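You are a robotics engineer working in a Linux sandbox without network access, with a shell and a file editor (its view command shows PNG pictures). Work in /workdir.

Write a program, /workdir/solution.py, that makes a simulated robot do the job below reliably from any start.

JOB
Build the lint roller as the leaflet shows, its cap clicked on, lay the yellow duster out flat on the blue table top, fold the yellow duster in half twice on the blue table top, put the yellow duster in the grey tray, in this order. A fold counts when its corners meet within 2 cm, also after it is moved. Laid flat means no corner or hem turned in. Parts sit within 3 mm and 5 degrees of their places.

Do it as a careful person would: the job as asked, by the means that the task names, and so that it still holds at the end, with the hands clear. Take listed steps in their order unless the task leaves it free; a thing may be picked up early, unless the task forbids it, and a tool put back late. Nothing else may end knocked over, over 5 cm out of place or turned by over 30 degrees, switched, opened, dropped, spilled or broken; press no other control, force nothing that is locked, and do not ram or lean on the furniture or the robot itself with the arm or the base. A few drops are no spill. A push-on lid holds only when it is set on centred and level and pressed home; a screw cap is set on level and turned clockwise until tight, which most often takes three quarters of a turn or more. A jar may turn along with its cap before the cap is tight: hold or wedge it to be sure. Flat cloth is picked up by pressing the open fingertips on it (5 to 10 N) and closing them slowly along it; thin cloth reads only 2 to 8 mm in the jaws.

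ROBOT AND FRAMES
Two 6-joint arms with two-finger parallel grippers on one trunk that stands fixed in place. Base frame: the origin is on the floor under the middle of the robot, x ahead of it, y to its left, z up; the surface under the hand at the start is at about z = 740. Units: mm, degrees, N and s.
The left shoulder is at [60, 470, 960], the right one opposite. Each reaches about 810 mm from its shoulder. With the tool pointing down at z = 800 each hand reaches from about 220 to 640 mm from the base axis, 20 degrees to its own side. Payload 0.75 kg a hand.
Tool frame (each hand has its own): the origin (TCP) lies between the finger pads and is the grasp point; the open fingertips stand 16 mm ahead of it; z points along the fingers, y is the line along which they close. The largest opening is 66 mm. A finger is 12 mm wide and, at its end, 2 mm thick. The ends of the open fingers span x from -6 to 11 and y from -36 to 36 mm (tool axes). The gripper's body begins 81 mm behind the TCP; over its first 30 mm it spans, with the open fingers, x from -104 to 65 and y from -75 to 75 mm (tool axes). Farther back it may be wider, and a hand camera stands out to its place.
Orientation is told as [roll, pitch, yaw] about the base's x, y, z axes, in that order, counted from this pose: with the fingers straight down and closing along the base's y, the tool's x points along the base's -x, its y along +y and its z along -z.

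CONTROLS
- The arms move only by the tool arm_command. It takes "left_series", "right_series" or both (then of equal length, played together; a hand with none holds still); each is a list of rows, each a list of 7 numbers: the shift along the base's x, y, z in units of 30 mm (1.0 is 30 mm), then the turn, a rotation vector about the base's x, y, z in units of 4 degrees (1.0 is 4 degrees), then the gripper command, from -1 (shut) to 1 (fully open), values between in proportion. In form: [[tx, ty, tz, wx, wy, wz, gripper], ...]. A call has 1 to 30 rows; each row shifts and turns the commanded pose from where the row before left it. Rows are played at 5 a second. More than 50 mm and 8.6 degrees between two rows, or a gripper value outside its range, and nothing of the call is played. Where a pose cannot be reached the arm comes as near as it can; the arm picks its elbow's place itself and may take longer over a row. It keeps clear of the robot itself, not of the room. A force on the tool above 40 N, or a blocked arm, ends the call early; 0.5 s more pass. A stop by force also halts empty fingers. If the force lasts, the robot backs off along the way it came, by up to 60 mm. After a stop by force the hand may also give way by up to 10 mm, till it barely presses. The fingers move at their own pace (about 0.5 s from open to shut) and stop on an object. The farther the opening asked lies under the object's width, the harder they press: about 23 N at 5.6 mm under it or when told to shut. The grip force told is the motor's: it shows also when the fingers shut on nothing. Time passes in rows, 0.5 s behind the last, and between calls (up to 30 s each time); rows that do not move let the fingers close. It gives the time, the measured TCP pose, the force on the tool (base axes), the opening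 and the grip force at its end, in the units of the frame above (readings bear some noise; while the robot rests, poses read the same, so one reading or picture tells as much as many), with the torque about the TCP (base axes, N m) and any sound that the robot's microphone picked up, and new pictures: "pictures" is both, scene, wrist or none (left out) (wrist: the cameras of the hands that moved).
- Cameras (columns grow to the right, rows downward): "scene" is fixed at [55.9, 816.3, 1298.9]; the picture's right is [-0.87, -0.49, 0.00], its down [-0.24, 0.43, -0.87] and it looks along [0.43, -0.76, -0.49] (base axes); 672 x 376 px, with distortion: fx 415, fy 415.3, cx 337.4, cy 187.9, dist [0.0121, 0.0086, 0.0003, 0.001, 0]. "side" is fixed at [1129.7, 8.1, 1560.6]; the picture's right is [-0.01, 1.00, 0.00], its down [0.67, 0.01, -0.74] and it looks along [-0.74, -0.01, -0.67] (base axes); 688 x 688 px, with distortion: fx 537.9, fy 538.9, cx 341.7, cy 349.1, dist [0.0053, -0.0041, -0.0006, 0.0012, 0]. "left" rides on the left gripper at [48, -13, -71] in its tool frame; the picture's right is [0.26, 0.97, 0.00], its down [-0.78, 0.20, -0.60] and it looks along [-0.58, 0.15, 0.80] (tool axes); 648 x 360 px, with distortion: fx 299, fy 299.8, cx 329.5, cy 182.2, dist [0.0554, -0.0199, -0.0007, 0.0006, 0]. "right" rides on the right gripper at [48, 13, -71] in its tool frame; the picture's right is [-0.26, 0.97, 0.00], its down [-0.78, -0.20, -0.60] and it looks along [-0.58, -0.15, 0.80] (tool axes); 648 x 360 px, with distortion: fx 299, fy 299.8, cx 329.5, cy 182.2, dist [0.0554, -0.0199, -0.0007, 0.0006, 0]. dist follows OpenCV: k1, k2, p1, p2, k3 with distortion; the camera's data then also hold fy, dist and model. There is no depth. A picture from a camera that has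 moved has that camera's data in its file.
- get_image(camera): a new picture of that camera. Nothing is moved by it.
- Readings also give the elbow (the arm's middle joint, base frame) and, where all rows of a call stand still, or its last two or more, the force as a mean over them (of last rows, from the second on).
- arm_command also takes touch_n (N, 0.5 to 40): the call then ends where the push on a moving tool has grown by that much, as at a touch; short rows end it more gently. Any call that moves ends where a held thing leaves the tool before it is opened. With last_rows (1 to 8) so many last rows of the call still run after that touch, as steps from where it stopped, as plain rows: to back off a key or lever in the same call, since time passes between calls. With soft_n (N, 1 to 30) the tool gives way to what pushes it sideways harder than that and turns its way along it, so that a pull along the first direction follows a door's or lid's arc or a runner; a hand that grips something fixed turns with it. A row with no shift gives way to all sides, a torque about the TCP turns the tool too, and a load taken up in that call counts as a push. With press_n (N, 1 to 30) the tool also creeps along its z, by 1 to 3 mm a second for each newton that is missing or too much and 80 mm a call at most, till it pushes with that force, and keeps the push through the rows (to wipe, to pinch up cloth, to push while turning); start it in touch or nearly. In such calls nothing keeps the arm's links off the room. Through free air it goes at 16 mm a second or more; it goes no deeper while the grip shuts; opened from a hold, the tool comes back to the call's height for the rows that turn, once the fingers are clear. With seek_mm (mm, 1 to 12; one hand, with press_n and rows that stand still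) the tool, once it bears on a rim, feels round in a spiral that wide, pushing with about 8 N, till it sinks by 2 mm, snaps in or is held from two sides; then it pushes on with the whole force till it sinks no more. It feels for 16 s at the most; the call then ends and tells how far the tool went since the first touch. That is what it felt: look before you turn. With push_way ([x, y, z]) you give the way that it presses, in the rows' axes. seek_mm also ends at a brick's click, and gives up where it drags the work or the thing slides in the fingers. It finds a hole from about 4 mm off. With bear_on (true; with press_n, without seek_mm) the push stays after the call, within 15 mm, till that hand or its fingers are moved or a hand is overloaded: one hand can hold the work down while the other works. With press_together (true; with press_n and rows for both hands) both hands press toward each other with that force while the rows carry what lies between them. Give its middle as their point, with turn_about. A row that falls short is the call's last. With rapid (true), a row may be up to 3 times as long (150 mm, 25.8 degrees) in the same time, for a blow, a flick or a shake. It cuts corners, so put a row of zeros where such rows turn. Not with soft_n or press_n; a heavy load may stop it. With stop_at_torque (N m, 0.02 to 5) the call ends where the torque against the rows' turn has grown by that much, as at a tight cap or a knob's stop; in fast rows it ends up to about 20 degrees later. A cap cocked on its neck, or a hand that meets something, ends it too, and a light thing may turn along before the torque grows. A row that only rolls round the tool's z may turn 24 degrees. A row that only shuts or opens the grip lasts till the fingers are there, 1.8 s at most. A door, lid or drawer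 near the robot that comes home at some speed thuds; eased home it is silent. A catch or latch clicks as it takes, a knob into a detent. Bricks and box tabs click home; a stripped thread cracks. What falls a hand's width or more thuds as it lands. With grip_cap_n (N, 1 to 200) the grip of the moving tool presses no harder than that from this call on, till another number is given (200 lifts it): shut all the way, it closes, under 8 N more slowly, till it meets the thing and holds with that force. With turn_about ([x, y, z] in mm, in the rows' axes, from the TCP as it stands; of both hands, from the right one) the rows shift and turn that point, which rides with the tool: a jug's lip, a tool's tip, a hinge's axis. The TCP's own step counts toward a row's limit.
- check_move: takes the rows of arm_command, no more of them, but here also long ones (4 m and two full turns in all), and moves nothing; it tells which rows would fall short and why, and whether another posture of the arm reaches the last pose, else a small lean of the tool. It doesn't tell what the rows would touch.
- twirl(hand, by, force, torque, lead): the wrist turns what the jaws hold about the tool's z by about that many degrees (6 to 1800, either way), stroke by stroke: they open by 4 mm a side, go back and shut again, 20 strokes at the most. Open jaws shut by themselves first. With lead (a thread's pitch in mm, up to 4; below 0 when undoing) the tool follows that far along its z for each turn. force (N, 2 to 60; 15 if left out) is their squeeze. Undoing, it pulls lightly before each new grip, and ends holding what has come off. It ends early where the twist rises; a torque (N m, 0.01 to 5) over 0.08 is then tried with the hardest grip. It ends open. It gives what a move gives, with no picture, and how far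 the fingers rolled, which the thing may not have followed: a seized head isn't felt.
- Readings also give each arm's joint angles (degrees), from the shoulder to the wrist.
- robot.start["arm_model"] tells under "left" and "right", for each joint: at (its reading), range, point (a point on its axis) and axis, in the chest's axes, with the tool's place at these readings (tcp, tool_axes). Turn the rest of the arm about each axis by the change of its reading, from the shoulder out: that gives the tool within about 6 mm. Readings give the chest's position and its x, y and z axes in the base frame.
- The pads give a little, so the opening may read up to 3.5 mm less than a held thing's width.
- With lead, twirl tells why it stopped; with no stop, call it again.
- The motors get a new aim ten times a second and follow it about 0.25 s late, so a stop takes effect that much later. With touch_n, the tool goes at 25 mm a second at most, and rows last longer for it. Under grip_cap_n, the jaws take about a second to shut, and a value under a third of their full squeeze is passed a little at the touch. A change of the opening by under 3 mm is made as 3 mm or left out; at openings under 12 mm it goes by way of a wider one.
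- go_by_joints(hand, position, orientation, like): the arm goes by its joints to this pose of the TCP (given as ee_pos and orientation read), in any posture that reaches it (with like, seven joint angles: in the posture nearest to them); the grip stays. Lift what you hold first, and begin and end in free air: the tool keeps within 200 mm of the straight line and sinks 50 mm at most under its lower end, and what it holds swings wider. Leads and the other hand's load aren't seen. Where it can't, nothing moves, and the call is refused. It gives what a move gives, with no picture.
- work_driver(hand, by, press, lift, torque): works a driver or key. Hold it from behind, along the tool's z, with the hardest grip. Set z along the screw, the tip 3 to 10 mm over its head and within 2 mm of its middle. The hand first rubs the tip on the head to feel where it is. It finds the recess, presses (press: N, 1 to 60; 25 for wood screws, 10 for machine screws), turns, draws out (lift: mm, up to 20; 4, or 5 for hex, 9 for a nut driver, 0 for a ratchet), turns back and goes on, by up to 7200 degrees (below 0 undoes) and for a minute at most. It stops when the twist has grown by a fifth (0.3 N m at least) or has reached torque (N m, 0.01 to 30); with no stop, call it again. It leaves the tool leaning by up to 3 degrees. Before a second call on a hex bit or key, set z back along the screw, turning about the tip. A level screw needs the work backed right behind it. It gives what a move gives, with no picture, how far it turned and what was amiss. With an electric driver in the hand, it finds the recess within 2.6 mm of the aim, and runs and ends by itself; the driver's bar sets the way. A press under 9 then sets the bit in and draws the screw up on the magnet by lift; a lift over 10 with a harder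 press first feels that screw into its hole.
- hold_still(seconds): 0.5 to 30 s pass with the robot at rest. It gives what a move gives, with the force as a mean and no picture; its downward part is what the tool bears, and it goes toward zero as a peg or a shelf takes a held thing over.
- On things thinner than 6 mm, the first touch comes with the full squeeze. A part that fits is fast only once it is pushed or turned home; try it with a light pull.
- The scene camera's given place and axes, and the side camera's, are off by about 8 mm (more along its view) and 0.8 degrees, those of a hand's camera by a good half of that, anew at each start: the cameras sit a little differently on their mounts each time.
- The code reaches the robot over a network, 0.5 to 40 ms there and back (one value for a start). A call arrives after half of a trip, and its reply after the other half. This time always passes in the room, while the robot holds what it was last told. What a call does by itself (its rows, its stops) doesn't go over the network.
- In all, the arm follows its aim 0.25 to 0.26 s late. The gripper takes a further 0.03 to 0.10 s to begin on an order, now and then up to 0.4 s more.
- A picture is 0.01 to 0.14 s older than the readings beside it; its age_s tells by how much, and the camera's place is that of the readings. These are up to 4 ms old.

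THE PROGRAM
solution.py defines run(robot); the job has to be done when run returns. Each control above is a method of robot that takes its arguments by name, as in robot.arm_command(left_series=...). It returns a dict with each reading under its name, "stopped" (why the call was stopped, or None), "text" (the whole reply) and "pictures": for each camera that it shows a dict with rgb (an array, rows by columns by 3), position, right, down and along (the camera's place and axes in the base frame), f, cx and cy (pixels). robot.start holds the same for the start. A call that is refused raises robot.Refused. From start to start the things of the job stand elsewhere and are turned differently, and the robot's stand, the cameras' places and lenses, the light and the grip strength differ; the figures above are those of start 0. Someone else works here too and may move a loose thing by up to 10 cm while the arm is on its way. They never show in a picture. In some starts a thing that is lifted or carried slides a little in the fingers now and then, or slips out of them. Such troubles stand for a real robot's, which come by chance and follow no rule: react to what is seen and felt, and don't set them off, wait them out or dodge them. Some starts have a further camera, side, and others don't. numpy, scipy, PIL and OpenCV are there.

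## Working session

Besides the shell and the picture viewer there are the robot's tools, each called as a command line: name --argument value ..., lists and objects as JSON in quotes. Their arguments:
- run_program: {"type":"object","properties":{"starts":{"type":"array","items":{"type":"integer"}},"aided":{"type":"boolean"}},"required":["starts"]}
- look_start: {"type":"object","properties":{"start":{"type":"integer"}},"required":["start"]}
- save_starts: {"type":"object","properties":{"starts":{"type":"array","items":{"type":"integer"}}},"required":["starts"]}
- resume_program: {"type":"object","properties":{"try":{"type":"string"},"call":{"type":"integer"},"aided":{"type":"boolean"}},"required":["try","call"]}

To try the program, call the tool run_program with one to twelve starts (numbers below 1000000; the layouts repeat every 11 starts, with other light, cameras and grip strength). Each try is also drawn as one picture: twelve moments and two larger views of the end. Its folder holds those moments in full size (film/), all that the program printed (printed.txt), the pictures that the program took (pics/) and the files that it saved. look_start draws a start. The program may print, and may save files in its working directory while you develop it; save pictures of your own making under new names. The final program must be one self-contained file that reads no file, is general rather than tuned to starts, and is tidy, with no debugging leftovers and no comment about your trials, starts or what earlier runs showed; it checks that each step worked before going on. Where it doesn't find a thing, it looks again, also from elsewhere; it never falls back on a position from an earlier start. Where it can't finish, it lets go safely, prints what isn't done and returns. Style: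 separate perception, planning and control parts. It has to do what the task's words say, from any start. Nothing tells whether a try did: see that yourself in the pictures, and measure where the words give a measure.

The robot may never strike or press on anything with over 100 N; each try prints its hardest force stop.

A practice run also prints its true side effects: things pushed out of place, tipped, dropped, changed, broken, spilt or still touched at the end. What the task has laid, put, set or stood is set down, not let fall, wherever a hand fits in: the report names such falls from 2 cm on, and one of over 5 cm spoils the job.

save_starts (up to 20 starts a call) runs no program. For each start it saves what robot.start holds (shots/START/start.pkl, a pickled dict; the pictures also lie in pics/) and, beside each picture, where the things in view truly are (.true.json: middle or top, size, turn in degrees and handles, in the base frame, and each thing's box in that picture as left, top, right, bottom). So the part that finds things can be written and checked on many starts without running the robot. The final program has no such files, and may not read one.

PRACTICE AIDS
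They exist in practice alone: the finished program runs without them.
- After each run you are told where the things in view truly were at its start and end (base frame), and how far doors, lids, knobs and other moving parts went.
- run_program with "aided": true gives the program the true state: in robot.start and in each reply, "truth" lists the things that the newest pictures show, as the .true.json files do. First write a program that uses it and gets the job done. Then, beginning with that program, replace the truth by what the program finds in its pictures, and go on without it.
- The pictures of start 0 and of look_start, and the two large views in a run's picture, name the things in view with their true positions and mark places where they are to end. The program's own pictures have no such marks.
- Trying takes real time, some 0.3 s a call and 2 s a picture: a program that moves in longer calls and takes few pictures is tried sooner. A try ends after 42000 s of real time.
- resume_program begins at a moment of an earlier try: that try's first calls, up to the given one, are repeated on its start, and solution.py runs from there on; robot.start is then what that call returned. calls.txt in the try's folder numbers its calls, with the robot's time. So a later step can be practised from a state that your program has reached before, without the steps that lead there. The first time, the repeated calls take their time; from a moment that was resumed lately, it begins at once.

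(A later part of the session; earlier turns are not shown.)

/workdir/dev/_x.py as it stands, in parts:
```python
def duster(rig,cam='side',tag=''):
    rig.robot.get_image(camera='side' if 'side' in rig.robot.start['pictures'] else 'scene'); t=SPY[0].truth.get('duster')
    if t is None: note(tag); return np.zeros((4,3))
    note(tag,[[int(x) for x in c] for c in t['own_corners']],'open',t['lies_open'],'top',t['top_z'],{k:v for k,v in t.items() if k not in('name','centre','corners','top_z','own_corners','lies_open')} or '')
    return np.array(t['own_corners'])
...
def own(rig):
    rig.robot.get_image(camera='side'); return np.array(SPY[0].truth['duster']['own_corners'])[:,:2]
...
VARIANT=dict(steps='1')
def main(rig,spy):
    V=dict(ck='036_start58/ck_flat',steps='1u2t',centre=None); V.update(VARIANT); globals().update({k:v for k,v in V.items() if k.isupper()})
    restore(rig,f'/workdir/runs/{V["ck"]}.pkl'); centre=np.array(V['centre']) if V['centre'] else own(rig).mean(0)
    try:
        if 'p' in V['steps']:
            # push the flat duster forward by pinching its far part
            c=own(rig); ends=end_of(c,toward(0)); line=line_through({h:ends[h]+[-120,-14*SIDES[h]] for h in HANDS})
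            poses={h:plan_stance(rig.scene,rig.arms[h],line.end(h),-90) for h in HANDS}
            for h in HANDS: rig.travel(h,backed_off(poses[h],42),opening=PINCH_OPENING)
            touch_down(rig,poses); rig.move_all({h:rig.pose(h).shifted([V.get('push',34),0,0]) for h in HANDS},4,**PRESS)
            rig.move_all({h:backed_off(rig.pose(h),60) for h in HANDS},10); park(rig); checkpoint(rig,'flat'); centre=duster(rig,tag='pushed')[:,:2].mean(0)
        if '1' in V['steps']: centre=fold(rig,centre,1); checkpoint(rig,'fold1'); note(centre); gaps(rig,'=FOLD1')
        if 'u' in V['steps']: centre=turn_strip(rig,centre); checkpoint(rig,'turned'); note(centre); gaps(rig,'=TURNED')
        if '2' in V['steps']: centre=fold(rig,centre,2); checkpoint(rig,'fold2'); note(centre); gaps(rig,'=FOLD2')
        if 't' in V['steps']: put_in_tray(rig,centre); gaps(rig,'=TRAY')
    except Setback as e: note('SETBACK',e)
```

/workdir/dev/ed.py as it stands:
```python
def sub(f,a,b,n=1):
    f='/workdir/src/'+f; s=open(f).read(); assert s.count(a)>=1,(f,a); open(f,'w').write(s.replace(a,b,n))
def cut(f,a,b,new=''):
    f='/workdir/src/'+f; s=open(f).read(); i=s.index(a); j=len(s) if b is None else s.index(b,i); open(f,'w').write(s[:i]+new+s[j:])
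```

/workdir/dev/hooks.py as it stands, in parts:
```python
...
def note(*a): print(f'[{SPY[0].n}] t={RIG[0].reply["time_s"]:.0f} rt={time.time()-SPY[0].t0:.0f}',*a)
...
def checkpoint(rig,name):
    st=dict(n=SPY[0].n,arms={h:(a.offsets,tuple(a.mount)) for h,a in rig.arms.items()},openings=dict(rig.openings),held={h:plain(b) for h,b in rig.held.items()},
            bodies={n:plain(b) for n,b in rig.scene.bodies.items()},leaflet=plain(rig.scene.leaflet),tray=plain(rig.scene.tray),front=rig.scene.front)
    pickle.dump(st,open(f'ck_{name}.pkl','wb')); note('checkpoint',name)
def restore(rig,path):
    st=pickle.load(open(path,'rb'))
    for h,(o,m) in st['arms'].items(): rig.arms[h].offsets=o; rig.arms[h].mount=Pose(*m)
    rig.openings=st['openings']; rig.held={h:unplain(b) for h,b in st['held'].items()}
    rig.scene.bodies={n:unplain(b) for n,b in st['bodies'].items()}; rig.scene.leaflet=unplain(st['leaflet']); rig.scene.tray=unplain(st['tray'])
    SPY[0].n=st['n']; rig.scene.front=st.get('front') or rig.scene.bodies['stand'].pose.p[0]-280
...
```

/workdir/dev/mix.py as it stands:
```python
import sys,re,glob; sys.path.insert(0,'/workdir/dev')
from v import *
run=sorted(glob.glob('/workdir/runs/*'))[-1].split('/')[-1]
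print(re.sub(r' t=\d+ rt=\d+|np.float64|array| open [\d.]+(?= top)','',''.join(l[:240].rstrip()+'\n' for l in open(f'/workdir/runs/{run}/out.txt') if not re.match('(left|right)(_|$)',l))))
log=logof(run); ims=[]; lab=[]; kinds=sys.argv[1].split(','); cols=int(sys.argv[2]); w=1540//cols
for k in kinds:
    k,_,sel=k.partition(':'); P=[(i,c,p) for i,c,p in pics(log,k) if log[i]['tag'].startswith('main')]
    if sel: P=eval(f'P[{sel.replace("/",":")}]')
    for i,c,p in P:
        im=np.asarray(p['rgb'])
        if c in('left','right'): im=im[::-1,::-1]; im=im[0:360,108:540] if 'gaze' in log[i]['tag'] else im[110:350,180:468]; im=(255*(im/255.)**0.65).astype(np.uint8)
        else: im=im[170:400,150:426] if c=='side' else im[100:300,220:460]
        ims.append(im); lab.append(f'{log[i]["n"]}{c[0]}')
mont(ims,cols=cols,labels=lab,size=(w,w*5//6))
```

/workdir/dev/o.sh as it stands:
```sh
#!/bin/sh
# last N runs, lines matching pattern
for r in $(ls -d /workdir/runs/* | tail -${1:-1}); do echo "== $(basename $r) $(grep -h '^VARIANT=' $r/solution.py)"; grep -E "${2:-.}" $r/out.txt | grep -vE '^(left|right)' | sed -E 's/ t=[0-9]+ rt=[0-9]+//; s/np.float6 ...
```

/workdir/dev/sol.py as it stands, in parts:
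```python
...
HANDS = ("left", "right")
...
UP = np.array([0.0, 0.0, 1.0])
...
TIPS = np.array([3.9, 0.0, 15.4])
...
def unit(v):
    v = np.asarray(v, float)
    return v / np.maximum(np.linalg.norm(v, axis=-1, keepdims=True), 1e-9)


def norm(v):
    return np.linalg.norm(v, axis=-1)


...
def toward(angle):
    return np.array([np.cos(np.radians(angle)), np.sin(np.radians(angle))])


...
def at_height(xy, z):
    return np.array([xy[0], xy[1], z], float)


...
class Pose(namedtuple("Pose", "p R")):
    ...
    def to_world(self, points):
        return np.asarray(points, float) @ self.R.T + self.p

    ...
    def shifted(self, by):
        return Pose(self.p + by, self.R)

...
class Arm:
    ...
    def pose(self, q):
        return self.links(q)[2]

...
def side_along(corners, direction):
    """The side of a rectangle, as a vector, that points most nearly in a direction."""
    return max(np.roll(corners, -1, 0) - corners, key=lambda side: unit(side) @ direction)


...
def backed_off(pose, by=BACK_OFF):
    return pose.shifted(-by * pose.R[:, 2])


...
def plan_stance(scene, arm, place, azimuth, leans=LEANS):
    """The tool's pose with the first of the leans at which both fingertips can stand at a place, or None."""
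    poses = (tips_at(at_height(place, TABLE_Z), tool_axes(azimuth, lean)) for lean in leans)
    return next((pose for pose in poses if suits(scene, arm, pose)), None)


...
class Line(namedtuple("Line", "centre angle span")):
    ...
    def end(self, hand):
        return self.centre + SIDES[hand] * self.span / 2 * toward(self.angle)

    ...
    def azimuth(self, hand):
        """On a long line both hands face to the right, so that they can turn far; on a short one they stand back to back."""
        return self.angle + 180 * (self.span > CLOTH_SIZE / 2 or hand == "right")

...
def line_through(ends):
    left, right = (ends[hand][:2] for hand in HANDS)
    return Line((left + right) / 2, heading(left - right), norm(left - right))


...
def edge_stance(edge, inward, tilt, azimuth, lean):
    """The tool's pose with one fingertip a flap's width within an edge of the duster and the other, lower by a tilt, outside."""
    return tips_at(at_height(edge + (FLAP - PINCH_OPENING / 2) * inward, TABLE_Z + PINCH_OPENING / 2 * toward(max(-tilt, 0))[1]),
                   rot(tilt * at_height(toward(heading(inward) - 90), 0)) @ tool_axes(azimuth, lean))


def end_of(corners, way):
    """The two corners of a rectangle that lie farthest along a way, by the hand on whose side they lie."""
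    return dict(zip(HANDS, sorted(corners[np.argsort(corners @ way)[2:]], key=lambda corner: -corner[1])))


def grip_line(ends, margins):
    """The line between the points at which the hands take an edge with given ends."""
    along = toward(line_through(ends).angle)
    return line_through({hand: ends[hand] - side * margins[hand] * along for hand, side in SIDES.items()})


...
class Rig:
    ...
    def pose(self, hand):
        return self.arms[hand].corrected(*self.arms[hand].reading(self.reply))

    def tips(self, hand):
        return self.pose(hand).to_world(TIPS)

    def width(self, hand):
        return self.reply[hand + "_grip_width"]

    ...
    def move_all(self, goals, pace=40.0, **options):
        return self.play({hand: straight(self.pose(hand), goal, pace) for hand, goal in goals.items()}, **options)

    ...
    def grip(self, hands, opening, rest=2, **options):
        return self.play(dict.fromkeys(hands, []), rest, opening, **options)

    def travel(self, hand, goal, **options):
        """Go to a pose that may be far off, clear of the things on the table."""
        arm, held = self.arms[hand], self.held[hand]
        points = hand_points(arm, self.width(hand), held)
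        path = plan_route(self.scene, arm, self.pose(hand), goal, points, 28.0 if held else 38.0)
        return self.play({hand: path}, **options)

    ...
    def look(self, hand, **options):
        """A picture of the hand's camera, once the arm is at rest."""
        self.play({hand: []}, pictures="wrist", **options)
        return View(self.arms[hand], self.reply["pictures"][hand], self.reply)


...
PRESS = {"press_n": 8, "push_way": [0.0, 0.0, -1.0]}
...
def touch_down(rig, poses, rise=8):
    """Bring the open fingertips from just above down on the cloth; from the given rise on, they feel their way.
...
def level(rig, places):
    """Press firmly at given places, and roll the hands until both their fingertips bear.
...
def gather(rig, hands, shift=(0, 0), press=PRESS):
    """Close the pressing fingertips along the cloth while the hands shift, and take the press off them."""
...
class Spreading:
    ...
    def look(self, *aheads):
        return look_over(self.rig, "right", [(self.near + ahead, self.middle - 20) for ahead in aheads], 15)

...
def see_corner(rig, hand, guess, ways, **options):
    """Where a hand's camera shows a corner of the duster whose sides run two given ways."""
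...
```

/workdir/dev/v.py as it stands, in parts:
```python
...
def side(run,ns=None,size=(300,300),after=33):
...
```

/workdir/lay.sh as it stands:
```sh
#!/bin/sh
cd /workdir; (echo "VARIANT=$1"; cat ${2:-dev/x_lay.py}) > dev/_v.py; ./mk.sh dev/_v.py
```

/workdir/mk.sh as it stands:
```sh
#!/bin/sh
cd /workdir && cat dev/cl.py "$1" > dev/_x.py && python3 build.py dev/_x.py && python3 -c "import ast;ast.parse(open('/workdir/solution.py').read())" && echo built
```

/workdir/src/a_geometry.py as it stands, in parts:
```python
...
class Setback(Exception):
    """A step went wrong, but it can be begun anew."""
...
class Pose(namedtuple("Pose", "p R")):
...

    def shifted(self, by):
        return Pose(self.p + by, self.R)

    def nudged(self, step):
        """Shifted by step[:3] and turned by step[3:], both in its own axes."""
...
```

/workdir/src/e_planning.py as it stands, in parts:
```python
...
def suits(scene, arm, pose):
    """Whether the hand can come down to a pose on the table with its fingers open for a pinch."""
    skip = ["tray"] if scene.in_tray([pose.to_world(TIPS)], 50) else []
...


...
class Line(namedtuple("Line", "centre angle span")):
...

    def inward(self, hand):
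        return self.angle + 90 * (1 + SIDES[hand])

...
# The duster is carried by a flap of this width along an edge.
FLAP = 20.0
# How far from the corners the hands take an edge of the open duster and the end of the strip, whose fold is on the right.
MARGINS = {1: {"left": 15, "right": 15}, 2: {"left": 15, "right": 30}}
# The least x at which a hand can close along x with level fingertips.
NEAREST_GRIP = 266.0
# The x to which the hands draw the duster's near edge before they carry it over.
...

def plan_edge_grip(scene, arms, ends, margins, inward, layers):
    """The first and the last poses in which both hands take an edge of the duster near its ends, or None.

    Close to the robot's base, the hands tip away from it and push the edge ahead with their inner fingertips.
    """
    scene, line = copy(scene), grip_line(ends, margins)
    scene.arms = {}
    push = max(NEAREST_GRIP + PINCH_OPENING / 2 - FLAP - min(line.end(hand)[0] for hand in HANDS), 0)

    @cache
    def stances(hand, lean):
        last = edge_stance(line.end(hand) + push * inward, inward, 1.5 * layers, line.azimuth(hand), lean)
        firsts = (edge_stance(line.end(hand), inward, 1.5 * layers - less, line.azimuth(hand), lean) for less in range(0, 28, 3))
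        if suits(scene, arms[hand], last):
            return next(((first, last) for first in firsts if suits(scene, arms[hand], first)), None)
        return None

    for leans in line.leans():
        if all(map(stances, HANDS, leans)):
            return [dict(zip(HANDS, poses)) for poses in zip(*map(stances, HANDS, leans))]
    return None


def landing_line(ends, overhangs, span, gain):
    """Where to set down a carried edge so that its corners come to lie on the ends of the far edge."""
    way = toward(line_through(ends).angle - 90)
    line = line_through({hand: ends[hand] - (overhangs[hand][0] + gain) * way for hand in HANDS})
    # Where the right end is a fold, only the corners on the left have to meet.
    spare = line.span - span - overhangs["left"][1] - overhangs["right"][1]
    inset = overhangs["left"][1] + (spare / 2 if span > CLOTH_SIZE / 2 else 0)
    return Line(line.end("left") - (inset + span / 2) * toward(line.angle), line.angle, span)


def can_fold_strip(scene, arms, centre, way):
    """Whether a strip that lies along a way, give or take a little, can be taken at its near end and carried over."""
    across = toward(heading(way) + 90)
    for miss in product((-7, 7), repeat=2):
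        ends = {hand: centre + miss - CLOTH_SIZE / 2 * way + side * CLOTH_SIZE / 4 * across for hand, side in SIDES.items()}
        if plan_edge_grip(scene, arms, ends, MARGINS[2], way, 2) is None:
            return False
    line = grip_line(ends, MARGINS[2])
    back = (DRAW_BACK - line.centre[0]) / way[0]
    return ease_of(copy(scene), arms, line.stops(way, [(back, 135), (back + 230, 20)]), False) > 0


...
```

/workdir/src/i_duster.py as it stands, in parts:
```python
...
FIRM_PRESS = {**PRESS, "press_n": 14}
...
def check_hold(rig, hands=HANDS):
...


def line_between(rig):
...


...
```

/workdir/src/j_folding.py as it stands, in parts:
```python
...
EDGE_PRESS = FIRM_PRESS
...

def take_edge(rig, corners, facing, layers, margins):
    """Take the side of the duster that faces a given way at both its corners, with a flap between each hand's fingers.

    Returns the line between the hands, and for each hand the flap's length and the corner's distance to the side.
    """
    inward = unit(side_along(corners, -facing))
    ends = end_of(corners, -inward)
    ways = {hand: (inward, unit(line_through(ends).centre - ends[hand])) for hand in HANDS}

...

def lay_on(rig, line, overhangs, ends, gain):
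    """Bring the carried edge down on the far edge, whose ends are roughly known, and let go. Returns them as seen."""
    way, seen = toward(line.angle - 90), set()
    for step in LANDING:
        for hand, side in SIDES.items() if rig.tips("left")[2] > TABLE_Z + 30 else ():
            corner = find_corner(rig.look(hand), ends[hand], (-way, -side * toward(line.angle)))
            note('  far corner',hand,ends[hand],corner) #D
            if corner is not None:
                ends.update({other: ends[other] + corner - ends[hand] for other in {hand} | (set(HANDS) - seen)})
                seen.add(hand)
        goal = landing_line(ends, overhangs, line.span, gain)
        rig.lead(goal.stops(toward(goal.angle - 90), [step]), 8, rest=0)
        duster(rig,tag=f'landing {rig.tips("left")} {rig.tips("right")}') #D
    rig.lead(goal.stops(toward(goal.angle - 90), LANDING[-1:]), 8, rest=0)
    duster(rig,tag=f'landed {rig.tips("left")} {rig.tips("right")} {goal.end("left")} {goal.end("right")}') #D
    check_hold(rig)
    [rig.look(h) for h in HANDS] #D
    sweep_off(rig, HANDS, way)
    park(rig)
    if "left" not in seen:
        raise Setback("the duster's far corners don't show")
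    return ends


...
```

View /workdir/view/m.png

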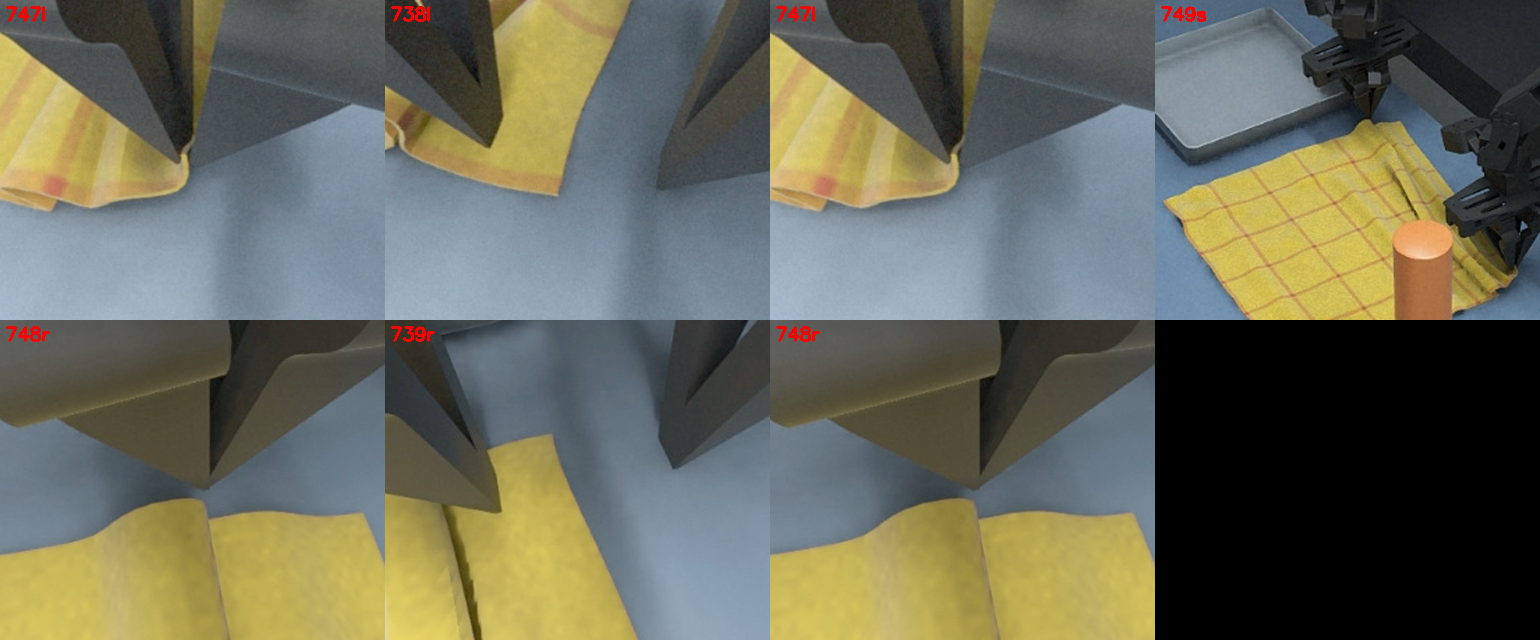

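```bash
cd /workdir; cat > dev/x_g1.py <<'EOF'
def main(rig,spy):
    V=dict(ck='036_start58/ck_flat',depth=130,trials=[]); V.update(VARIANT); globals().update({k:v for k,v in V.items() if k.isupper()})
    restore(rig,f'/workdir/runs/{V["ck"]}.pkl'); c=own(rig)
    inward=unit(side_along(c,toward(0))); ends=end_of(c,-inward)
    if V['depth']:
        line=grip_line({h:ends[h]+V['depth']*inward for h in HANDS},dict(left=30,right=30))
        poses={h:plan_stance(rig.scene,rig.arms[h],line.end(h),line.azimuth(h)) for h in HANDS}
        for h in HANDS: rig.travel(h,backed_off(poses[h],42),opening=PINCH_OPENING)
        touch_down(rig,poses); rig.move_all({h:rig.pose(h).shifted(at_height(V.get('push',48)*inward,0)) for h in HANDS},4,**PRESS)
        duster(rig,tag='pushing')
        rig.move_all({h:backed_off(rig.pose(h),50) for h in HANDS},10); duster(rig,tag='pushed'); checkpoint(rig,'pushed')
    for T in V['trials']:
        T=dict(dict(flap=28,margin=20,open=44,press=14,tilt=1.5,level=1,film=0),**T); note('TRIAL',T)
        global FLAP,PINCH_OPENING
        FLAP,PINCH_OPENING=T['flap'],T['open']; press={**PRESS,'press_n':T['press']}
        c=own(rig); inward=unit(side_along(c,toward(0))); ends=end_of(c,-inward)
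        ways={h:(inward,unit(line_through(ends).centre-ends[h])) for h in HANDS}
        def plan():
            line=grip_line(ends,dict(left=T['margin'],right=T['margin']))
            return {h:edge_stance(line.end(h),inward,T['tilt'],line.azimuth(h),0) for h in HANDS}
        try:
            if min(p.to_world(TIPS)[0] for p in plan().values())<258: note('too near',ends); break
            for h in HANDS:
                rig.travel(h,backed_off(plan()[h],42),opening=PINCH_OPENING); ends[h]=see_corner(rig,h,ends[h],ways[h])
            places=touch_down(rig,plan(),10)
            if T['level']: level(rig,places)
            over={h:np.array(ways[h])@(rig.tips(h)[:2]+PINCH_OPENING/2*inward-see_corner(rig,h,ends[h],ways[h],**press)) for h in HANDS}
        except Setback as e: note('SETBACK',e); break
        if T['film']:
            for k in (0.75,0.5,0.3,0.15):
                rig.move_all({h:rig.pose(h).shifted(at_height((rig.width(h)-k*PINCH_OPENING)/2*inward,0)) for h in HANDS},1.8,rest=1,opening=k*PINCH_OPENING,gradually=True,pictures='wrist',**press)
            gather(rig,HANDS,rig.width('left')/2*inward,press)
        else: gather(rig,HANDS,PINCH_OPENING/2*inward,press)
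        [rig.look(h) for h in HANDS]; c=duster(rig)
        note('RESULT',[(h,over[h].round(1).tolist(),rig.width(h),(c[norm(c-rig.tips(h)).argmin()]-rig.tips(h)).round().tolist()) for h in HANDS],rig.tips('left'),rig.tips('right'))
        rig.grip(HANDS,14,3,gradually=True)
        rig.move_all({h:rig.pose(h).shifted(at_height(-max(min(40,rig.tips(h)[0]-250),0)*inward,-2)) for h in HANDS},4)
        rig.move_all({h:rig.pose(h).shifted(50*UP) for h in HANDS},10); duster(rig,tag='restored')
EOF
./lay.sh "dict(push=60,trials=[dict(flap=28,film=1),dict(flap=28),dict(flap=24),dict(flap=32),dict(flap=28,press=8,level=0),dict(flap=24,press=8,level=0)])" dev/x_g1.py
```

```text
built
```

resume_program --try "036_start58" --call 703 --aided true

```text
start 58: the program crashed; ended at 1073 s after 0 calls; force stops 0; side effects: none; picture: runs/072_start58/film.png
truly, at the start (base frame, mm): roller drum middle [322.0, 168.0, 784.0], turned -48.0 degrees; bearing ring middle [306.0, 338.0, 746.0], turned -147.0 degrees; fresh lint roll middle [402.0, 222.0, 790.0], turned 15.0 degrees; roller cover middle [610.0, 371.0, 802.0], turned -35.0 degrees; roller end cap middle [212.0, 192.0, 749.0], turned 137.0 degrees; yellow duster middle [517.0, -117.0, 762.0], its own corners [[605.0, -31.0, 768.0], [506.0, -91.0, 741.0], [398.0, -151.0, 741.0], [585.0, -128.0, 768.0]], 20% lying open; blue table top top [560.0, -45.0, 740.0], turned -90.0 degrees; tray top [390.0, -390.0, 744.0], turned -90.0 degrees; lint roller handle middle [490.0, 225.0, 849.0], turned -90.0 degrees
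truly, at the end (base frame, mm): roller cover middle [488.0, 224.0, 903.0], turned 15.0 degrees; yellow duster middle [402.0, -47.0, 742.0], its own corners [[582.0, 126.0, 746.0], [574.0, -223.0, 743.0], [222.0, -223.0, 741.0], [229.0, 133.0, 741.0]], 100% lying open; blue table top top [560.0, -45.0, 740.0], turned -90.0 degrees; tray top [390.0, -390.0, 744.0], turned -90.0 degrees; lint roller handle middle [489.0, 225.0, 849.0], turned -90.0 degrees; grey tray middle [390.0, -390.0, 755.0], turned -90.0 degrees
Traceback (most recent call last):
  File "solution.py", line 2526
    global FLAP,PINCH_OPENING
    ^^^^^^^^^^^^^^^^^^^^^^^^^
SyntaxError: name 'PINCH_OPENING' is used prior to global declaration
```

```bash
cd /workdir; sed -i '/^        global FLAP,PINCH_OPENING/d; s/^def main(rig,spy):/def main(rig,spy):\n    global FLAP,PINCH_OPENING/' dev/x_g1.py; sed -i 's/import ast;ast.parse(open(.\/workdir\/solution.py.).read())/compile(open(\x27\/workdir\/solution.py\x27).read(),\x27s\x27,\x27exec\x27)/' mk.sh; cat mk.sh
./lay.sh "dict(push=60,trials=[dict(flap=28,film=1),dict(flap=28),dict(flap=24),dict(flap=32),dict(flap=28,press=8,level=0),dict(flap=24,press=8,level=0)])" dev/x_g1.py
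```

```text
#!/bin/sh
cd /workdir && cat dev/cl.py "$1" > dev/_x.py && python3 build.py dev/_x.py && python3 -c "compile(open('/workdir/solution.py').read(),'s','exec')" && echo built
built
```

resume_program --try "036_start58" --call 703 --aided true

```text
start 58: the program ran to its end; ended at 1266 s after 165 calls; force stops 0; side effects: none; picture: runs/073_start58/film.png
truly, at the start (base frame, mm): roller drum middle [322.0, 168.0, 784.0], turned -48.0 degrees; bearing ring middle [306.0, 338.0, 746.0], turned -147.0 degrees; fresh lint roll middle [402.0, 222.0, 790.0], turned 15.0 degrees; roller cover middle [610.0, 371.0, 802.0], turned -35.0 degrees; roller end cap middle [212.0, 192.0, 749.0], turned 137.0 degrees; yellow duster middle [517.0, -117.0, 762.0], its own corners [[605.0, -31.0, 768.0], [506.0, -91.0, 741.0], [398.0, -151.0, 741.0], [585.0, -128.0, 768.0]], 20% lying open; blue table top top [560.0, -45.0, 740.0], turned -90.0 degrees; tray top [390.0, -390.0, 744.0], turned -90.0 degrees; lint roller handle middle [490.0, 225.0, 849.0], turned -90.0 degrees
truly, at the end (base frame, mm): roller cover middle [488.0, 224.0, 903.0], turned 15.0 degrees; yellow duster middle [428.0, -53.0, 742.0], its own corners [[608.0, 121.0, 745.0], [594.0, -228.0, 743.0], [249.0, -222.0, 745.0], [256.0, 116.0, 747.0]], 96% lying open; blue table top top [560.0, -45.0, 740.0], turned -90.0 degrees; tray top [390.0, -390.0, 744.0], turned -90.0 degrees; grey tray middle [390.0, -390.0, 755.0], turned -90.0 degrees; lint roller handle middle [489.0, 225.0, 849.0], turned -90.0 degrees
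```

```bash
cd /workdir; dev/o.sh 1 'push|TRIAL|RESULT|restored|SETBACK|near|Error' 250; python3 dev/mix.py side:0/ 4
```

```text
== 073_start58 VARIANT=dict(push=60,trials=[dict(flap=28,film=1),dict(flap=28),dict(flap=24),dict(flap=32),dict(flap=28,press=8,level=0),dict(flap=24,press=8,level=0)])
pushing [[621, 120, 744], [585, -228, 743], [284, -226, 741], [285, 130, 741]] open 0.89 top 760.0 
pushed [[623, 119, 744], [588, -228, 743], [283, -226, 741], [285, 131, 741]] open 0.9 top 762.0 
checkpoint pushed
TRIAL {'flap': 28, 'margin': 20, 'open': 44, 'press': 14, 'tilt': 1.5, 'level': 1, 'film': 1}
RESULT [('left', [30.8, 20.7], 1.7, [1.0, 8.0, 24.0]), ('right', [27.5, 17.4], 1.7, [7.0, -16.0, 13.0])] [308.2  95.9 751.2] [ 301.6 -199.5  755.1]
restored [[623, 119, 744], [588, -228, 743], [285, -221, 745], [275, 121, 743]] open 0.91 top 760.0 
TRIAL {'flap': 28, 'margin': 20, 'open': 44, 'press': 14, 'tilt': 1.5, 'level': 1, 'film': 0}
RESULT [('left', [27.3, 19.9], 2.0, [1.0, 18.0, 15.0]), ('right', [28.9, 18.6], 2.0, [6.0, -12.0, 13.0])] [293.2  96.1 749.8] [ 297.8 -199.8  756.5]
restored [[620, 120, 745], [592, -229, 743], [266, -215, 743], [267, 123, 746]] open 0.95 top 756.0 
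TRIAL {'flap': 24, 'margin': 20, 'open': 44, 'press': 14, 'tilt': 1.5, 'level': 1, 'film': 0}
RESULT [('left', [24.8, 19.3], 1.7, [0.0, 18.0, 18.0]), ('right', [23.9, 17.8], 9.6, [-4.0, -18.0, 6.0])] [284.   95.1 751.5] [ 279.7 -206.3  755.6]
restored [[614, 121, 745], [592, -229, 743], [259, -219, 743], [261, 119, 748]] open 0.94 top 755.0 
TRIAL {'flap': 32, 'margin': 20, 'open': 44, 'press': 14, 'tilt': 1.5, 'level': 1, 'film': 0}
RESULT [('left', [31.7, 13.6], 1.7, [1.0, 13.0, 22.0]), ('right', [34.5, 18.7], 2.0, [6.0, -10.0, 24.0])] [284.1  93.5 753.3] [ 275.3 -209.4  755.9]
restored [[608, 121, 745], [594, -228, 743], [249, -222, 745], [256, 116, 747]] open 0.96 top 753.0 
TRIAL {'flap': 28, 'margin': 20, 'open': 44, 'press': 8, 'tilt': 1.5, 'level': 0, 'film': 0}
too near {'left': ([256., 116.]), 'right': ([ 249., -222.])}
[714] pushing [[621, 120, 744], [585, -228, 743], [284, -226, 741], [285, 130, 741]] top 760.0
[716] pushed [[623, 119, 744], [588, -228, 743], [283, -226, 741], [285, 131, 741]] top 762.0
[716] checkpoint pushed
[716] TRIAL {'flap': 28, 'margin': 20, 'open': 44, 'press': 14, 'tilt': 1.5, 'level': 1, 'film': 1}
[719]   corner left [285. 131.] [283.  126.6]
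[721]   corner right [ 283. -226.] [ 276.5 -228.8]
[738] level left 2.1:-56:4 1.6:4:4 1.7:-22:3 1.7:-8:4 1.8:-21:3 1.5:29:3 1.6:-19:3 1.7:-6:3 1.7:-9:3 1.7:-8:3
[738] level right 2.0:-50:2 1.5:25:3 2.3:-36:3 2.4:-48:3 2.3:-36:3 2.5:-44:3 2.7:-46:3 2.5:-38:3 2.5:-33:3 2.5:-37:3
[739]   corner left [283.  126.6] [282.  124.6]
[740]   corner right [ 276.5 -228.8] [ 276.5 -225.8]
  [743] main/move_all/play stop: stopped in row 4 (right hand): the held thing left the tool; the commanded pose is now the measured one | sound: None
  [744] main/move_all/play stop: stopped in row 3 (left hand): the held thing left the tool; the commanded pose is now the measured one | sound: None
[746]   gathered [1.7, 2.0] [([307.6,  96.6, 742.3]), ([ 299.8, -201.2,  741.8])]
[747]    up [([-1.8,  2.3,  0. ]), ([-1.6, -1.4,  0.4])]
[748]    up [([-1.3,  1.5,  2.9]), ([-2.4, -2.5,  1.4])]
[749]    up [([ 0.7, -1.5,  7.1]), ([0.9, 0.9, 7. ])]
[750]    up [([ 0.3, -0.3,  8.5]), ([ 1.7,  1.4, 12.9])]
[753]  [[623, 119, 744], [588, -228, 743], [309, -216, 768], [309, 104, 775]] top 775.0
[753] RESULT [('left', [30.8, 20.7], 1.7, [1.0, 8.0, 24.0]), ('right', [27.5, 17.4], 1.7, [7.0, -16.0, 13.0])] [308.2  95.9 751.2] [ 301.6 -199.5  755.1]
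[757] restored [[623, 119, 744], [588, -228, 743], [285, -221, 745], [275, 121, 743]] top 760.0
[757] TRIAL {'flap': 28, 'margin': 20, 'open': 44, 'press': 14, 'tilt': 1.5, 'level': 1, 'film': 0}
[760]   corner left [275. 121.] [274.6 117. ]
[762]   corner right [ 285. -221.] [ 275.  -220.4]
[774] level left 2.2:-59:2 1.4:40:2 1.7:-27:2 2.0:-37:2 2.0:-38:2 1.7:-18:2
[774] level right 2.4:-64:3 2.0:-34:3 1.5:26:3 2.0:-31:3 1.9:-23:3 1.9:-25:3
[775]   corner left [274.6 117. ] [275.6 116. ]
[776]   corner right [ 275.  -220.4] [ 274.5 -219.4]
[778]   gathered [2.0, 2.3] [([293.4,  96.4, 742. ]), ([ 296.3, -202.1,  742. ])]
[779]    up [([3.4, 4.4, 0.5]), ([ 0.5, -3.3,  1. ])]
[780]    up [([1. , 2.7, 2.8]), ([ 0.1, -3.2,  2.8])]
[781]    up [([ 0.9, -1.5,  6.5]), ([1. , 1.1, 8.1])]
[782]    up [([-0.2,  0.1,  7.2]), ([ 1.3,  2.1, 14.2])]
[785]  [[620, 120, 745], [592, -229, 743], [304, -212, 770], [294, 114, 765]] top 773.0
[785] RESULT [('left', [27.3, 19.9], 2.0, [1.0, 18.0, 15.0]), ('right', [28.9, 18.6], 2.0, [6.0, -12.0, 13.0])] [293.2  96.1 749.8] [ 297.8 -199.8  756.5]
[789] restored [[620, 120, 745], [592, -229, 743], [266, -215, 743], [267, 123, 746]] top 756.0
[789] TRIAL {'flap': 24, 'margin': 20, 'open': 44, 'press': 14, 'tilt': 1.5, 'level': 1, 'film': 0}
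[792]   corner left [267. 123.] [267.  118.5]
[794]   corner right [ 266. -215.] [ 263. -221.]
[812] level left 2.1:-60:2 1.7:19:2 1.8:-33:2 1.6:25:2 1.5:21:2 1.6:23:3 1.6:26:3 1.8:-33:2 2.0:-27:3 2.1:-34:3
[812] level right 2.4:-63:4 2.1:-44:4 1.6:21:3 1.9:-28:3 1.9:-29:3 2.0:-37:3 2.2:-31:3 1.9:-14:3 1.9:-26:3 2.0:-35:3
[813]   corner left [267.  118.5] [268.  116.5]
[814]   corner right [ 263. -221.] [ 264.  -217.5]
[816]   gathered [1.7, 9.9] [([281.7,  95.4, 742.2]), ([ 277.4, -208.8,  741.4])]
[817]    up [([0.8, 1.1, 0.2]), ([ 2. , -2.9,  0.6])]
[818]    up [([-0.2,  3.2,  1.2]), ([-1.7, -3.6,  3.1])]
[819]    up [([1.7, 1.1, 5.8]), ([ 0.1, -1.4,  7.5])]
[820]    up [([1.9, 0.5, 8.4]), ([ 1.7,  1.8, 13.6])]
[823]  [[614, 121, 745], [592, -229, 743], [276, -224, 762], [284, 113, 770]] top 770.0
[823] RESULT [('left', [24.8, 19.3], 1.7, [0.0, 18.0, 18.0]), ('right', [23.9, 17.8], 9.6, [-4.0, -18.0, 6.0])] [284.   95.1 751.5] [ 279.7 -206.3  755.6]
[827] restored [[614, 121, 745], [592, -229, 743], [259, -219, 743], [261, 119, 748]] top 755.0
[827] TRIAL {'flap': 32, 'margin': 20, 'open': 44, 'press': 14, 'tilt': 1.5, 'level': 1, 'film': 0}
[830]   corner left [261. 119.] [261.5 115.5]
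[832]   corner right [ 259. -219.] [ 258.5 -224.5]
[852] level left 1.9:-51:2 1.6:32:2 1.8:-20:3 1.9:-40:3 2.1:-24:3 2.1:-36:3 1.8:1:3 1.8:-9:3 1.8:-5:3 1.8:-4:3
[852] level right 2.4:-25:4 1.8:-26:4 1.7:17:4 2.1:-37:4 2.1:-13:3 2.2:-28:3 2.5:-37:3 2.4:-40:3 2.2:-28:3 2.2:-34:3
[853]   corner left [261.5 115.5] [262.5 111. ]
[854]   corner right [ 258.5 -224.5] [ 255.5 -224.5]
[856]   gathered [8.2, 2.0] [([283.1,  94.8, 742.3]), ([ 273.5, -211.2,  741.5])]
[857]    up [([3.1, 1.1, 2.3]), ([ 1.1, -6. ,  0.3])]
[858]    up [([2.8, 3.7, 3.6]), ([-1.9, -3. ,  3.5])]
[859]    up [([0.3, 0.9, 6.2]), ([1.6, 0.4, 8. ])]
[860]    up [([ 1.2, -1.3, 10.4]), ([ 1.6,  1.5, 14.1])]
[863]  [[608, 121, 745], [594, -228, 743], [281, -219, 780], [285, 107, 775]] top 780.0
[863] RESULT [('left', [31.7, 13.6], 1.7, [1.0, 13.0, 22.0]), ('right', [34.5, 18.7], 2.0, [6.0, -10.0, 24.0])] [284.1  93.5 753.3] [ 275.3 -209.4  755.9]
[867] restored [[608, 121, 745], [594, -228, 743], [249, -222, 745], [256, 116, 747]] top 753.0
[867] TRIAL {'flap': 28, 'margin': 20, 'open': 44, 'press': 8, 'tilt': 1.5, 'level': 0, 'film': 0}
[868] too near {'left': ([256., 116.]), 'right': ([ 249., -222.])}
```

```bash
cd /workdir; python3 dev/mix.py left:2/8,right:2/8 6 >/dev/null; cat dev/mix.py
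```

```text
import sys,re,glob; sys.path.insert(0,'/workdir/dev')
from v import *
run=sorted(glob.glob('/workdir/runs/*'))[-1].split('/')[-1]
print(re.sub(r' t=\d+ rt=\d+|np.float64|array| open [\d.]+(?= top)','',''.join(l[:240].rstrip()+'\n' for l in open(f'/workdir/runs/{run}/out.txt') if not re.match('(left|right)(_|$)',l))))
log=logof(run); ims=[]; lab=[]; kinds=sys.argv[1].split(','); cols=int(sys.argv[2]); w=1540//cols
for k in kinds:
    k,_,sel=k.partition(':'); P=[(i,c,p) for i,c,p in pics(log,k) if log[i]['tag'].startswith('main')]
    if sel: P=eval(f'P[{sel.replace("/",":")}]')
    for i,c,p in P:
        im=np.asarray(p['rgb'])
        if c in('left','right'): im=im[::-1,::-1]; im=im[0:360,108:540] if 'gaze' in log[i]['tag'] else im[110:350,180:468]; im=(255*(im/255.)**0.65).astype(np.uint8)
        else: im=im[170:400,150:426] if c=='side' else im[100:300,220:460]
        ims.append(im); lab.append(f'{log[i]["n"]}{c[0]}')
mont(ims,cols=cols,labels=lab,size=(w,w*5//6))
```

View /workdir/view/m.png

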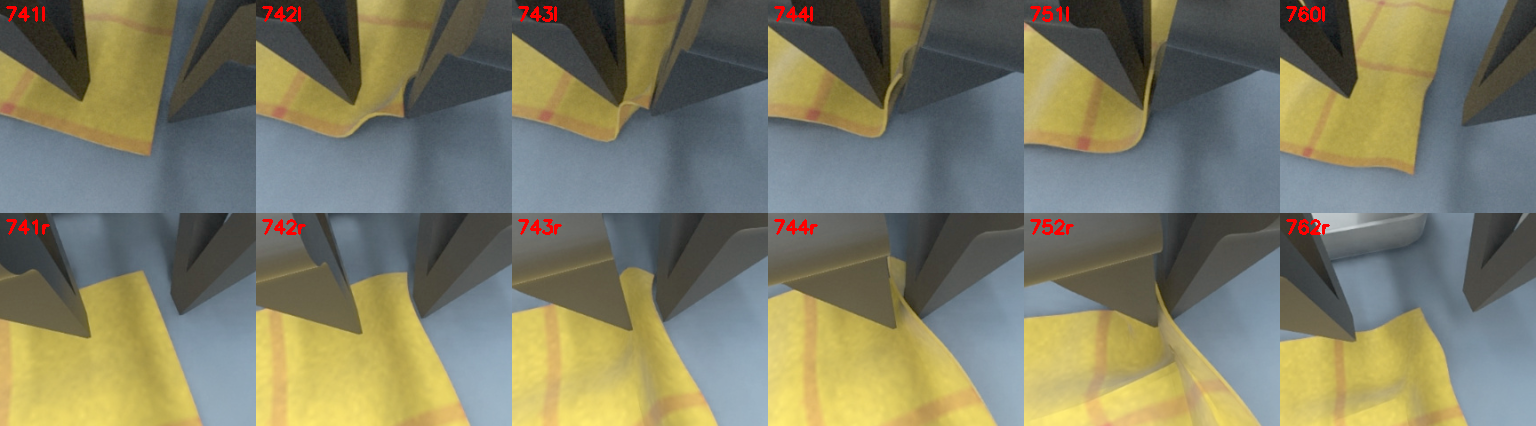

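```bash
cd /workdir; cp -r src src_bak_073; cat > /tmp/e.py <<'EOF'
import sys; sys.path.insert(0,'dev')
from ed import *
E='src/e_planning.py'; J='src/j_folding.py'
sub(E,"FLAP = 20.0","FLAP = 28.0")
sub(E,'MARGINS = {1: {"left": 15, "right": 15}, 2: {"left": 15, "right": 30}}','MARGINS = {1: {"left": 18, "right": 18}, 2: {"left": 16, "right": 30}}')
sub(E,'''# The least x at which a hand can close along x with level fingertips.
NEAREST_GRIP = 266.0''','''# The least x of an edge that a hand can take; a nearer one is first drawn ahead from so far within the duster.
NEAREST_EDGE = 264.0
DRAW_DEPTH = 120.0''')
cut(E,"def plan_edge_grip(","def landing_line(",'''def plan_edge_grip(scene, arms, line, inward, tilt):
    """The poses in which both hands take the edge that runs along a line, or None."""
    scene = copy(scene)
    scene.arms = {}

    @cache
    def stance(hand, lean):
        pose = edge_stance(line.end(hand), inward, tilt, line.azimuth(hand), lean)
        return pose if suits(scene, arms[hand], pose) else None

    for leans in line.leans():
        if all(map(stance, HANDS, leans)):
            return dict(zip(HANDS, map(stance, HANDS, leans)))
    return None


def too_near_by(line):
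    return max(NEAREST_EDGE - min(line.end(hand)[0] for hand in HANDS), 0)


''')
sub(E,'''        if plan_edge_grip(scene, arms, ends, MARGINS[2], way, 2) is None:
            return False
    line = grip_line(ends, MARGINS[2])
''','''        line = grip_line(ends, MARGINS[2])
        if plan_edge_grip(scene, arms, line.shifted(too_near_by(line) * way), way, 3) is None:
            return False
''')
sub(E,'''    def inward(self, hand):''','''    def shifted(self, by):
        return self._replace(centre=self.centre + by)

    def inward(self, hand):''')
cut(J,"def take_edge(","def lay_on(",'''def stance_at(rig, line, inward, tilt):
    poses = plan_edge_grip(rig.scene, rig.arms, line, inward, tilt)
    if poses is None:
        raise Setback("there is no room to take the duster's edge")
    return poses


def draw_ahead(rig, line, inward):
    """Slide an edge away from the robot's base until the hands can take it. Returns by how much."""
    shift = too_near_by(line) * inward
    if norm(shift) > 3:
        poses = stance_at(rig, line.shifted(DRAW_DEPTH * inward), inward, 0)
        for hand in HANDS:
            rig.travel(hand, backed_off(poses[hand], 42), opening=PINCH_OPENING)
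        touch_down(rig, poses)
        rig.move_all({hand: rig.pose(hand).shifted(at_height(shift, 0)) for hand in HANDS}, 4, **PRESS)
        rig.move_all({hand: backed_off(rig.pose(hand), 50) for hand in HANDS}, 10)
        duster(rig,tag='drawn ahead') #D
    return shift


def take_edge(rig, corners, facing, layers, margins):
    """Take the side of the duster that faces a given way at both its corners, with a flap between each hand's fingers.

    Returns the line between the hands, and for each hand the flap's length and the corner's distance to the side.
    """
    inward = unit(side_along(corners, -facing))
    ends = end_of(corners + draw_ahead(rig, grip_line(end_of(corners, -inward), margins), inward), -inward)
    ways = {hand: (inward, unit(line_through(ends).centre - ends[hand])) for hand in HANDS}

    def plan():
        return stance_at(rig, grip_line(ends, margins), inward, 1.5 * layers)

    for hand in HANDS:
        rig.travel(hand, backed_off(plan()[hand], 42), opening=PINCH_OPENING)
        ends[hand] = see_corner(rig, hand, ends[hand], ways[hand])
    level(rig, touch_down(rig, plan(), 10))
    overhangs = {}
    for hand in HANDS:
        corner = see_corner(rig, hand, ends[hand], ways[hand], **FIRM_PRESS)
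        overhangs[hand] = np.array(ways[hand]) @ (rig.tips(hand)[:2] + PINCH_OPENING / 2 * inward - corner)
    span = line_between(rig).span
    note('  overhangs',overhangs,'span %.0f'%span); duster(rig,tag=f'pressed {rig.tips("left")}') #D
    gather(rig, HANDS, PINCH_OPENING / 2 * inward, EDGE_PRESS)
    [rig.look(h) for h in HANDS]; duster(rig,tag=f'shut {rig.tips("left")}') #D
    check_hold(rig)
    return line_between(rig)._replace(span=span), overhangs


''')
EOF
python3 /tmp/e.py; sed -i '/note(.   up./d' src/i_duster.py; grep -n "cache" src/a_geometry.py | head -3; ./lay.sh "dict(steps='1')" dev/x_n1.py
```

```text
8:from functools import cache
builtTraceback (most recent call last):
  File "/tmp/e.py", line 4, in <module>
    sub(E,"FLAP = 20.0","FLAP = 28.0")
    ~~~^^^^^^^^^^^^^^^^^^^^^^^^^^^^^^^
  File "/workdir/dev/ed.py", line 2, in sub
    f='/workdir/src/'+f; s=open(f).read(); assert s.count(a)>=1,(f,a); open(f,'w').write(s.replace(a,b,n))
                           ~~~~^^^
FileNotFoundError: [Errno 2] No such file or directory: '/workdir/src/src/e_planning.py'
```

resume_program --try "036_start58" --call 703 --aided true

```text
start 58: the program ran to its end; ended at 1170 s after 78 calls; force stops 0; side effects: none; picture: runs/074_start58/film.png
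truly, at the start (base frame, mm): roller drum middle [322.0, 168.0, 784.0], turned -48.0 degrees; bearing ring middle [306.0, 338.0, 746.0], turned -147.0 degrees; fresh lint roll middle [402.0, 222.0, 790.0], turned 15.0 degrees; roller cover middle [610.0, 371.0, 802.0], turned -35.0 degrees; roller end cap middle [212.0, 192.0, 749.0], turned 137.0 degrees; yellow duster middle [517.0, -117.0, 762.0], its own corners [[605.0, -31.0, 768.0], [506.0, -91.0, 741.0], [398.0, -151.0, 741.0], [585.0, -128.0, 768.0]], 20% lying open; blue table top top [560.0, -45.0, 740.0], turned -90.0 degrees; tray top [390.0, -390.0, 744.0], turned -90.0 degrees; lint roller handle middle [490.0, 225.0, 849.0], turned -90.0 degrees
truly, at the end (base frame, mm): roller cover middle [488.0, 224.0, 903.0], turned 15.0 degrees; yellow duster middle [405.0, -52.0, 744.0], its own corners [[483.0, 122.0, 743.0], [485.0, -228.0, 743.0], [489.0, -212.0, 768.0], [455.0, 116.0, 765.0]], 47% lying open; blue table top top [560.0, -45.0, 740.0], turned -90.0 degrees; tray top [390.0, -390.0, 744.0], turned -90.0 degrees; grey tray middle [390.0, -390.0, 755.0], turned -90.0 degrees; lint roller handle middle [489.0, 225.0, 849.0], turned -90.0 degrees
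```

```bash
cd /workdir; python3 dev/mix.py left:-3/,side:-3/-2,right:-3/,side:-1/ 4 | grep -vE 'level|corner' | cut -c1-220
```

```text
[711] RECT (350.0, 350.0) sides [348.8 351.3 355.  357.3] faults [2.  4.3] [[582, 126, 746], [574, -223, 743], [222, -223, 741], [229, 133, 741]] top 749.0
[711] GAPS [349. 352. 353. 356. 496. 501.]
[723] pinned [222.7 114.3 746.4] [[582, 126, 746], [574, -223, 743], [222, -222, 741], [228, 132, 742]] top 749.0
[737]   overhangs {'left': ([16.2, 13.3]), 'right': ([25.5,  6.9])} span 333
[738] pressed [277.1 118.9 741.6] [[584, 126, 745], [574, -223, 743], [268, -218, 741], [284, 138, 746]] top 765.0
[740]   gathered [2.6, 6.9] [([279. , 110.1, 742.2]), ([ 271.4, -231.6,  741.2])]
[747] shut [280.5 108.9 752.1] [[583, 126, 745], [574, -223, 743], [280, -225, 765], [283, 120, 761]] top 768.0
[748] checkpoint upright1
[748] Line(centre=([277. , -60.7]), angle=(88.80391226130462), span=(333.1573541630201)) {'left': ([16.2, 13.3]), 'right': ([25.5,  6.9])}
[749] upright [[487, 119, 745], [475, -228, 743], [298, -219, 899], [304, 114, 900]] top 900.0
[753] landing [376.1 104.6 879.2] [ 360.6 -226.3  879.4] [[487, 119, 745], [475, -228, 743], [367, -220, 890], [378, 116, 887]] top 890.0
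[757] landing [419.5 102.3 843.8] [ 403.5 -230.5  844.6] [[487, 119, 745], [475, -228, 743], [410, -223, 855], [422, 113, 852]] top 855.0
[761] landing [441.7 106.5 816.1] [ 415.8 -226.5  815.9] [[487, 119, 745], [475, -228, 743], [422, -219, 826], [444, 118, 824]] top 827.0
[765] landing [452.3 104.9 784.3] [ 424.9 -227.6  785.9] [[487, 119, 746], [475, -228, 743], [431, -220, 796], [455, 116, 793]] top 797.0
[769] landing [456.8 103.4 751.7] [ 431.2 -227.9  752.8] [[487, 120, 744], [480, -230, 742], [437, -221, 763], [459, 115, 760]] top 766.0
[771] landed [457.3 104.8 749.7] [ 429.9 -230.1  748.8] [457.7 103.9] [ 431.8 -228.3] [[486, 121, 744], [482, -229, 743], [436, -223, 759], [459, 116, 758]] top 762.0
[780] checkpoint fold1
[780] [390.3 -58.8]
[781] =FOLD1 [[483, 122, 743], [485, -228, 743], [489, -212, 768], [455, 116, 765]] top 773.0
[781] GAPS [ 16.  29. 330. 334. 345. 350.] rel [[5, 172, -12], [7, -178, -12], [11, -162, 13], [-23, 166, 10]]
```

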